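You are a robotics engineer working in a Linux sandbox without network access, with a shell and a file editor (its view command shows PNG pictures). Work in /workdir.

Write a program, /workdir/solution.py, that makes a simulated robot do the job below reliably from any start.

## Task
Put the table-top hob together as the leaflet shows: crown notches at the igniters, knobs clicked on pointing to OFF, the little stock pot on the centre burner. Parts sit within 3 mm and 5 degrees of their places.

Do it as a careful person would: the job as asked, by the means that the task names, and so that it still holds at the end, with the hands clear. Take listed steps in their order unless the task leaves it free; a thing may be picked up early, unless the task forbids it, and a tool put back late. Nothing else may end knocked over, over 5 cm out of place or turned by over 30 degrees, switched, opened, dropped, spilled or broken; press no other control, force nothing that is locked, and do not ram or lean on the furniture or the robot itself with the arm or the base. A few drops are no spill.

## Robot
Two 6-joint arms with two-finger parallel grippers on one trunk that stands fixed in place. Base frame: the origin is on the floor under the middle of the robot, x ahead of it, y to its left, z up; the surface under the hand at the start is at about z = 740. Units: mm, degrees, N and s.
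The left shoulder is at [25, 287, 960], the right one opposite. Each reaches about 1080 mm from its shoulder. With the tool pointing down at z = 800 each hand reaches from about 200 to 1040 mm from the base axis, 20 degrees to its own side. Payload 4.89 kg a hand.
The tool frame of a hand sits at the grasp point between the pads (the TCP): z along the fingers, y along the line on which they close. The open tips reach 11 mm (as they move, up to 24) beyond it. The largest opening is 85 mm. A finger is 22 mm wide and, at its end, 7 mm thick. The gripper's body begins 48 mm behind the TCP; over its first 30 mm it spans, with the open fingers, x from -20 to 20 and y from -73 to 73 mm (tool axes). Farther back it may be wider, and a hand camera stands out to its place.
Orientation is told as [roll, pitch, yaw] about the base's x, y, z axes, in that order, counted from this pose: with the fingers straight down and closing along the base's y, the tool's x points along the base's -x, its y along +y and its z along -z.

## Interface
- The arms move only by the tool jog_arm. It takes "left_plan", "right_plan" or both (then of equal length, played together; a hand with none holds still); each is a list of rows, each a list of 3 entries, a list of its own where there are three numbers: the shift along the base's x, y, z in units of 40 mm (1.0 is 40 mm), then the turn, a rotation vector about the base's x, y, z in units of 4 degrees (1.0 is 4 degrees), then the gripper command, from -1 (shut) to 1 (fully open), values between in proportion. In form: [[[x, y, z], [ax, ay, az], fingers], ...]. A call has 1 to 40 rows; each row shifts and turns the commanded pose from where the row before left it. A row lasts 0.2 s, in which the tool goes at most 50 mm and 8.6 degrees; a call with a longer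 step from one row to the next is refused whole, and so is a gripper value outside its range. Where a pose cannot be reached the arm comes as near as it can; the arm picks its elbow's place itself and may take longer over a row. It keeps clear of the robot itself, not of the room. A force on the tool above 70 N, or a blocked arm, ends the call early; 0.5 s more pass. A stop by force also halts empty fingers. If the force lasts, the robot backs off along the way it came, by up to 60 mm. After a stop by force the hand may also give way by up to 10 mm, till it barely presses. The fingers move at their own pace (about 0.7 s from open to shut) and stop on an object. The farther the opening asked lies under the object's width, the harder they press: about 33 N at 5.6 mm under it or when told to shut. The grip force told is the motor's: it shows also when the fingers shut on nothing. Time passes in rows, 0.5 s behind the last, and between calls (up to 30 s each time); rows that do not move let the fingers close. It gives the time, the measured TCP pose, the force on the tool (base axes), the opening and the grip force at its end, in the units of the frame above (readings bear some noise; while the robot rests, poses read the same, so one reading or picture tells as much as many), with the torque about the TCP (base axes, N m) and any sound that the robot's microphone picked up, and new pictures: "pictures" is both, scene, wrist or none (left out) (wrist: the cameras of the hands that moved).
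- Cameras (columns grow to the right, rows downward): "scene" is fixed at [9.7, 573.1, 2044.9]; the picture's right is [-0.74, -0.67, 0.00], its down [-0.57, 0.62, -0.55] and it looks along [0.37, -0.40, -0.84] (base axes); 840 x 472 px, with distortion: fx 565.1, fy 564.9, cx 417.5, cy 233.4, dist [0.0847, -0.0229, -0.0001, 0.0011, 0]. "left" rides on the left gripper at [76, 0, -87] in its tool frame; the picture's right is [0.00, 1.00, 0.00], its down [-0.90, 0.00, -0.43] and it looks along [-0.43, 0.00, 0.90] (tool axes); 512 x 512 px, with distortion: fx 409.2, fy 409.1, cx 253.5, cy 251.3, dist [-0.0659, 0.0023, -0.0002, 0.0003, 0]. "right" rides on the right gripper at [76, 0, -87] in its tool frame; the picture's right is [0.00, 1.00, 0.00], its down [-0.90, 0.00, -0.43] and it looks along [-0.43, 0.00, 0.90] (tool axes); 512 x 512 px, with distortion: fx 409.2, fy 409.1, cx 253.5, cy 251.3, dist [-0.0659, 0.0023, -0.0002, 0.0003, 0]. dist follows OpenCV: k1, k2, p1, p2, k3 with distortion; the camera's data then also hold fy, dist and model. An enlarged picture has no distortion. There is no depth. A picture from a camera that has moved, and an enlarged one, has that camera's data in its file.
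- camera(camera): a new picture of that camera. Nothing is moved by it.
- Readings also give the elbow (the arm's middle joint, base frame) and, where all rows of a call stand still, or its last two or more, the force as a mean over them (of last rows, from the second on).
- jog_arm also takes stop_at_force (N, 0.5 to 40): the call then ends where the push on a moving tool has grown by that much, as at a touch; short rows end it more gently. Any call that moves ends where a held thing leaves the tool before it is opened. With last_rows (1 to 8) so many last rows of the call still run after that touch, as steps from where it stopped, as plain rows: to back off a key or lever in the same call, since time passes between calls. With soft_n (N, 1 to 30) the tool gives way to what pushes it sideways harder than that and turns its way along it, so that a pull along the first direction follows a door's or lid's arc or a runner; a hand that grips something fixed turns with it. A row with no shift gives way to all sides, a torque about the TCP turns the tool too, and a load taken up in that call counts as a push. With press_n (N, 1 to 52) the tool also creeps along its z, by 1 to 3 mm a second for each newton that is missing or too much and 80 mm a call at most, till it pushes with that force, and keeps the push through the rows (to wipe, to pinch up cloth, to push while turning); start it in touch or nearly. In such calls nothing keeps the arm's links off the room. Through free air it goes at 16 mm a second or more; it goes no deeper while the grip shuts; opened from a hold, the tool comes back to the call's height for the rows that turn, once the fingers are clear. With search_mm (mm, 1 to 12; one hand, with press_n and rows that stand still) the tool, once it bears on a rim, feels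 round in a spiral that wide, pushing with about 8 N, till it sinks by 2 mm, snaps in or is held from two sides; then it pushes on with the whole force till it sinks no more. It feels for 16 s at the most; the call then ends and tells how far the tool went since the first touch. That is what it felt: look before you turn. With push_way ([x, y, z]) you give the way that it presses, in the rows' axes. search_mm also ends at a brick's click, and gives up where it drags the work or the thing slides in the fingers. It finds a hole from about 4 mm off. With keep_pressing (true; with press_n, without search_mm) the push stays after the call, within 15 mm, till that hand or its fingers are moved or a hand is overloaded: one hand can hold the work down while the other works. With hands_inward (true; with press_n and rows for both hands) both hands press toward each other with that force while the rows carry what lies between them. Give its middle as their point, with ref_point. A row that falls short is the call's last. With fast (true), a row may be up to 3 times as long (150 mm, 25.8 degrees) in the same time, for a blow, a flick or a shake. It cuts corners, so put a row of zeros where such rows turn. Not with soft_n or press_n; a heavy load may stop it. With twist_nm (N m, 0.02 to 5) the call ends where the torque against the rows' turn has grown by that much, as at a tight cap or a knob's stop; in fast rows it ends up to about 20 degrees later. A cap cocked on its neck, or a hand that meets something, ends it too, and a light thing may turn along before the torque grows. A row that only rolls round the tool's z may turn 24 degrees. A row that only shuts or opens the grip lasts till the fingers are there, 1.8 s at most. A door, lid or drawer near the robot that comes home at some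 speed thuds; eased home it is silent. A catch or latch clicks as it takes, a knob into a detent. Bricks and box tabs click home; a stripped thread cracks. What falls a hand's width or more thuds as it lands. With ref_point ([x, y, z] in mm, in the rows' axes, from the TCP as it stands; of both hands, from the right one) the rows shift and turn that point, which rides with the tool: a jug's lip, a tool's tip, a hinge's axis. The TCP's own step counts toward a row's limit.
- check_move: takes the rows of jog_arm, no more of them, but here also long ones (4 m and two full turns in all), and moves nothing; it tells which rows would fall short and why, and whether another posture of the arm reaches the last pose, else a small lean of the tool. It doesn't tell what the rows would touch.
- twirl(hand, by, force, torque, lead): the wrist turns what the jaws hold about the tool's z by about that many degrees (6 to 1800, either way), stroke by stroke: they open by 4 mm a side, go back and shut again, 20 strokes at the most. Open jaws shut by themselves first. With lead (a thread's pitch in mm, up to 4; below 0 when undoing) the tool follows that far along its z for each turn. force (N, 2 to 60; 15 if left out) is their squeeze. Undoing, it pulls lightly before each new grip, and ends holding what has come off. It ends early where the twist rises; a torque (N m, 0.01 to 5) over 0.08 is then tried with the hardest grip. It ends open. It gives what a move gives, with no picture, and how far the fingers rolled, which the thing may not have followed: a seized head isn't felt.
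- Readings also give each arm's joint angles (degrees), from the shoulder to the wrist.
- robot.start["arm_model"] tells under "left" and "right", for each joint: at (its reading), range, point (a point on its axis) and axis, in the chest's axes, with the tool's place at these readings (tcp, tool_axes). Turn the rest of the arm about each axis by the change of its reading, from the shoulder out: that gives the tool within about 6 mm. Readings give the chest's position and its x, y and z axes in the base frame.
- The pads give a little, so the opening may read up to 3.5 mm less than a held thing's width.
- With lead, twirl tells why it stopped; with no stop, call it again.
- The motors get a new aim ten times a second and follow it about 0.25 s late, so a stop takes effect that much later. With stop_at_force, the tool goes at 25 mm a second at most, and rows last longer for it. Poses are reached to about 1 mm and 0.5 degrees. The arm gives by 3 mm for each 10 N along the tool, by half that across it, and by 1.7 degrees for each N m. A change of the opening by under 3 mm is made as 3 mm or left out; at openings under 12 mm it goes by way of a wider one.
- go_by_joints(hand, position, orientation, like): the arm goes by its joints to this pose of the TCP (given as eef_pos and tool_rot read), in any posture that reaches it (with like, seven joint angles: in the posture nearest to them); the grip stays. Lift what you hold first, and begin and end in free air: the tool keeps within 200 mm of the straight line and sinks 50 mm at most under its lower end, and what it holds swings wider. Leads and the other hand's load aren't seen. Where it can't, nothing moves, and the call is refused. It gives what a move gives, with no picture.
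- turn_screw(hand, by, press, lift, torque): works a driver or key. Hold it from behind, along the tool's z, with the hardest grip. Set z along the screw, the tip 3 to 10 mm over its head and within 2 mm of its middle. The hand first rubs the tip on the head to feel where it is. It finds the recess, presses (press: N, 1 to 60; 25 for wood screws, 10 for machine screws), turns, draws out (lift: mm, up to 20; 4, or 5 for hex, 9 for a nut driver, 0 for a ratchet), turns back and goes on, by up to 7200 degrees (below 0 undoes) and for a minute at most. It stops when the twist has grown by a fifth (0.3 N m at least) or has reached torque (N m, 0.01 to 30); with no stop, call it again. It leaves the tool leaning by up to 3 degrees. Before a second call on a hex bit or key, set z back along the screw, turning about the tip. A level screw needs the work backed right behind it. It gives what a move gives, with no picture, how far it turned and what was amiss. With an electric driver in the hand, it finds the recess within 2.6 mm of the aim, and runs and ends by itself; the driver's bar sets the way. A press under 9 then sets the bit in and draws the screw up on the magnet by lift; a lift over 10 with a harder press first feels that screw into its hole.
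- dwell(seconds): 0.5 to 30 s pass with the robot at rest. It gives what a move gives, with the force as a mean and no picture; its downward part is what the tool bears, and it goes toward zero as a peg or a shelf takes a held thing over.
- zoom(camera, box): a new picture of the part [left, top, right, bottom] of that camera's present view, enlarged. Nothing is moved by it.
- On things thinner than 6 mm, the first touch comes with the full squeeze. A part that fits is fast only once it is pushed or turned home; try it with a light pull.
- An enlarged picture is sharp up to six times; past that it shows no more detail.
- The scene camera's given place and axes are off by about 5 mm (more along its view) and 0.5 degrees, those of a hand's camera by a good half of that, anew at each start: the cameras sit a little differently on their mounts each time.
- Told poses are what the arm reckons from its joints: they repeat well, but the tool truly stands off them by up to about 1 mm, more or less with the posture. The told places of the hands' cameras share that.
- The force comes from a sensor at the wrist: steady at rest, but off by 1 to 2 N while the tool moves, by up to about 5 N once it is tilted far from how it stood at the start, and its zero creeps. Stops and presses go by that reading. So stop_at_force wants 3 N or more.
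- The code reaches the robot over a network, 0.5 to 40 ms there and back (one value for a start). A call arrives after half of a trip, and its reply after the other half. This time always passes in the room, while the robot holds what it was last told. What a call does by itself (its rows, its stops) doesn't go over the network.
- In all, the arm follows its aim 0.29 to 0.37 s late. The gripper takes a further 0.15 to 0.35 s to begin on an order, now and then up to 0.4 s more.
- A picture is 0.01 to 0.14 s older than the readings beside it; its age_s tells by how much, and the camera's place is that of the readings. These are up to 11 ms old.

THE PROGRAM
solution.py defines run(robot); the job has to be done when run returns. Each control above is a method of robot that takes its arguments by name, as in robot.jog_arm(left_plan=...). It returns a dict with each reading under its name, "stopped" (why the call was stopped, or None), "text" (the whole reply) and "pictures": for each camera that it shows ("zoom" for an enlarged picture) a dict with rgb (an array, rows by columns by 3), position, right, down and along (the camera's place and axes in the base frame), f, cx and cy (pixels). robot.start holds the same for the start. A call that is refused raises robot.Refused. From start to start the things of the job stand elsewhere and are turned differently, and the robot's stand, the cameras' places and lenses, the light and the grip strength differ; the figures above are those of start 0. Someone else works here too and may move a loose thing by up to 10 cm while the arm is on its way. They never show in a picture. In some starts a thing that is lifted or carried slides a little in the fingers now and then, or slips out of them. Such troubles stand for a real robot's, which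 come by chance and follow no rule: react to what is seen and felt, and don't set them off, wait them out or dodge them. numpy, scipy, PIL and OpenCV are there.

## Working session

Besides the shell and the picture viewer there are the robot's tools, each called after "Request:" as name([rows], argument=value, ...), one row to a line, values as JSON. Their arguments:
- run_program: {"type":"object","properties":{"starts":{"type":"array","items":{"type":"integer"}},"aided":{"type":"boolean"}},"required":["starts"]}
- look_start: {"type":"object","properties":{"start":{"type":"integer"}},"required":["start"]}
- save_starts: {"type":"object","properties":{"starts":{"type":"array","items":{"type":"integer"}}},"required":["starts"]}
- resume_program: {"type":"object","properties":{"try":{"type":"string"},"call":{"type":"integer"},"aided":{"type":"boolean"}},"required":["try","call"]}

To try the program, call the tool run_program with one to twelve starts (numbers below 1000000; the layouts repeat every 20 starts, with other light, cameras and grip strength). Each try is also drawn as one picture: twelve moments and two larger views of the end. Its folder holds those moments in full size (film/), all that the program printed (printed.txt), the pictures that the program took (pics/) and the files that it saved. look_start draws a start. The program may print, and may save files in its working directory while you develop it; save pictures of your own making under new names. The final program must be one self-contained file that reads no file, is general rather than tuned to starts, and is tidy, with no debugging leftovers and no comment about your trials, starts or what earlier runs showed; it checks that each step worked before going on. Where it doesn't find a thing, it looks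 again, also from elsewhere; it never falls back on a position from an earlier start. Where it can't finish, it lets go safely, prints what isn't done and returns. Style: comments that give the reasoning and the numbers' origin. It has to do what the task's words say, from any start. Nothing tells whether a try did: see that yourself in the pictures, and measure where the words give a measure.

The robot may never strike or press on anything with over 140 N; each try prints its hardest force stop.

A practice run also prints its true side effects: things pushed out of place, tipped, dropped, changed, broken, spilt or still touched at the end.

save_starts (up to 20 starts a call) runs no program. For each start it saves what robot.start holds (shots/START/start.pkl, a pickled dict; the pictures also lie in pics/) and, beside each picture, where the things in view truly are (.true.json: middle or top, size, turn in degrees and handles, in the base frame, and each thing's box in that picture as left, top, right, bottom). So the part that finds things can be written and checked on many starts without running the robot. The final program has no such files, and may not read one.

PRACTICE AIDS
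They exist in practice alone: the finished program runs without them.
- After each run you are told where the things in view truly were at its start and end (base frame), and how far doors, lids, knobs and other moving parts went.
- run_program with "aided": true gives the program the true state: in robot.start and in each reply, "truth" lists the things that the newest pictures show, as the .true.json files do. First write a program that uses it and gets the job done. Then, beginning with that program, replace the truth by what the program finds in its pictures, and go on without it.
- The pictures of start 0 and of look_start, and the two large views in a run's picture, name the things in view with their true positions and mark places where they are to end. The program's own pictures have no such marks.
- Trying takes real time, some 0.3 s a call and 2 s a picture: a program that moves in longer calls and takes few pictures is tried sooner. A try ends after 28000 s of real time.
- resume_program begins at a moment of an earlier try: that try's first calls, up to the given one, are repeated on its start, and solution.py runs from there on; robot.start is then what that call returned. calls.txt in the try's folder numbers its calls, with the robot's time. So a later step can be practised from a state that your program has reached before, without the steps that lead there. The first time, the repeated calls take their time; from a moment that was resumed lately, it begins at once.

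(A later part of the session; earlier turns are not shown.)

View /workdir/pics/ends044.png

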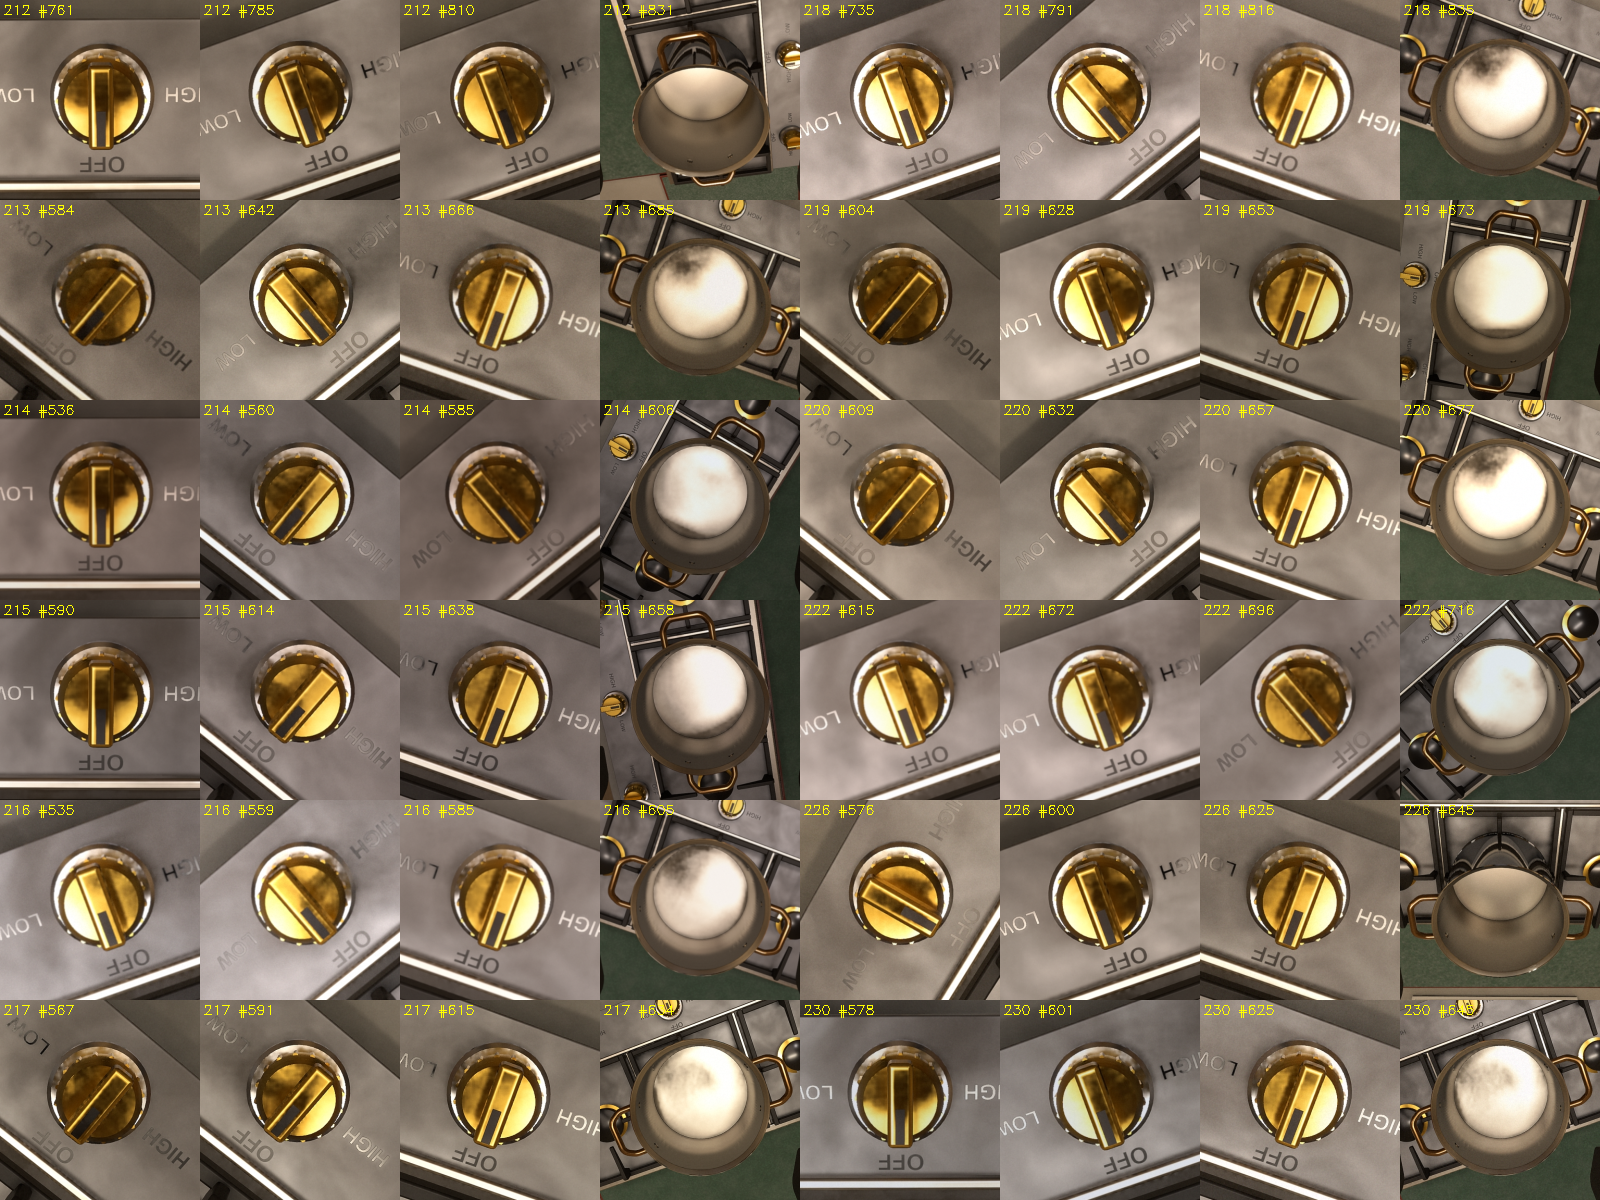

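View /workdir/pics/crowns044.png

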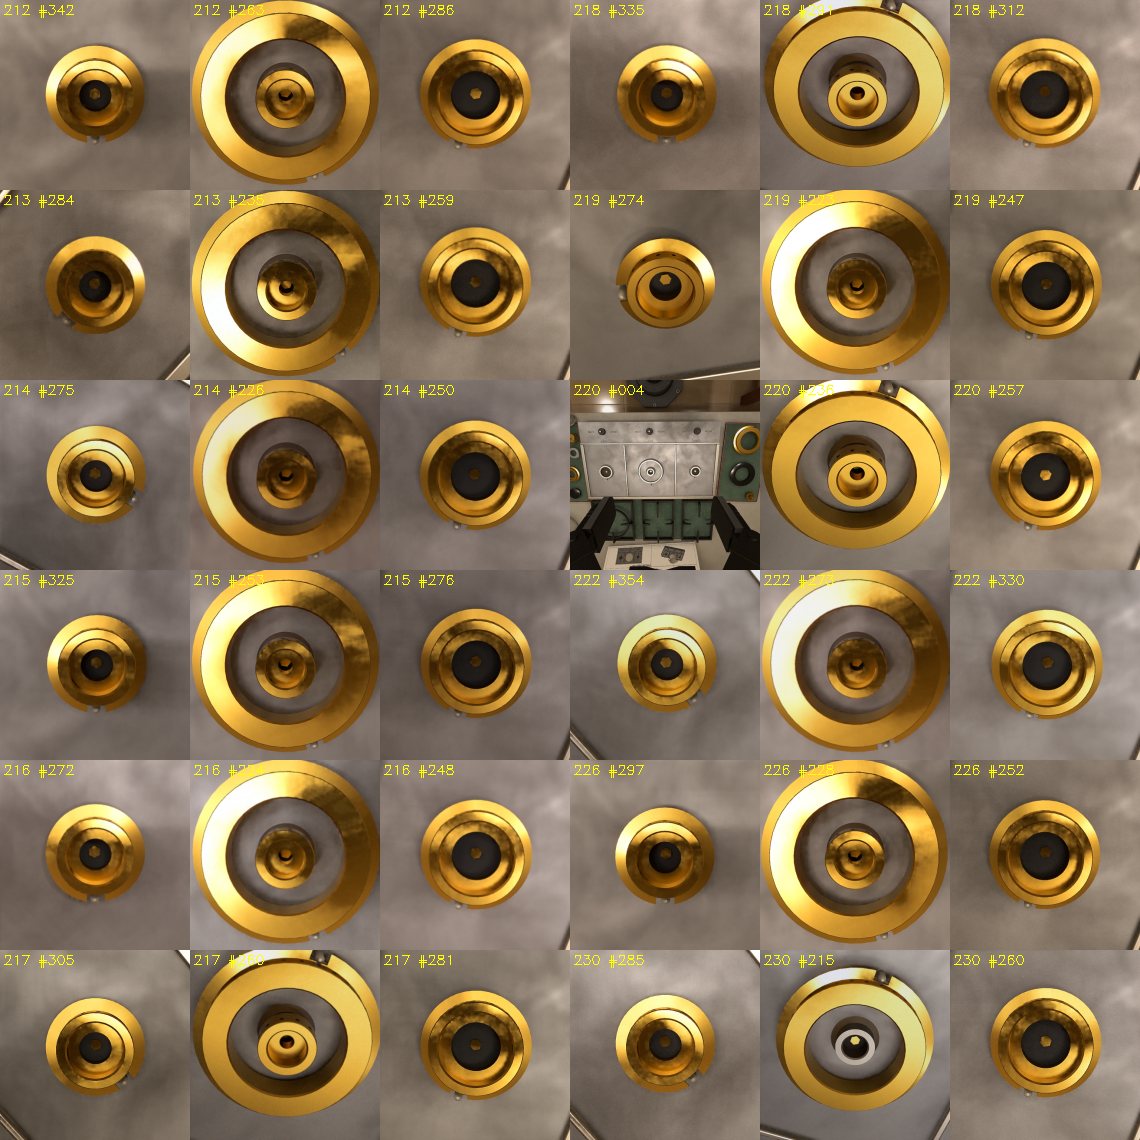

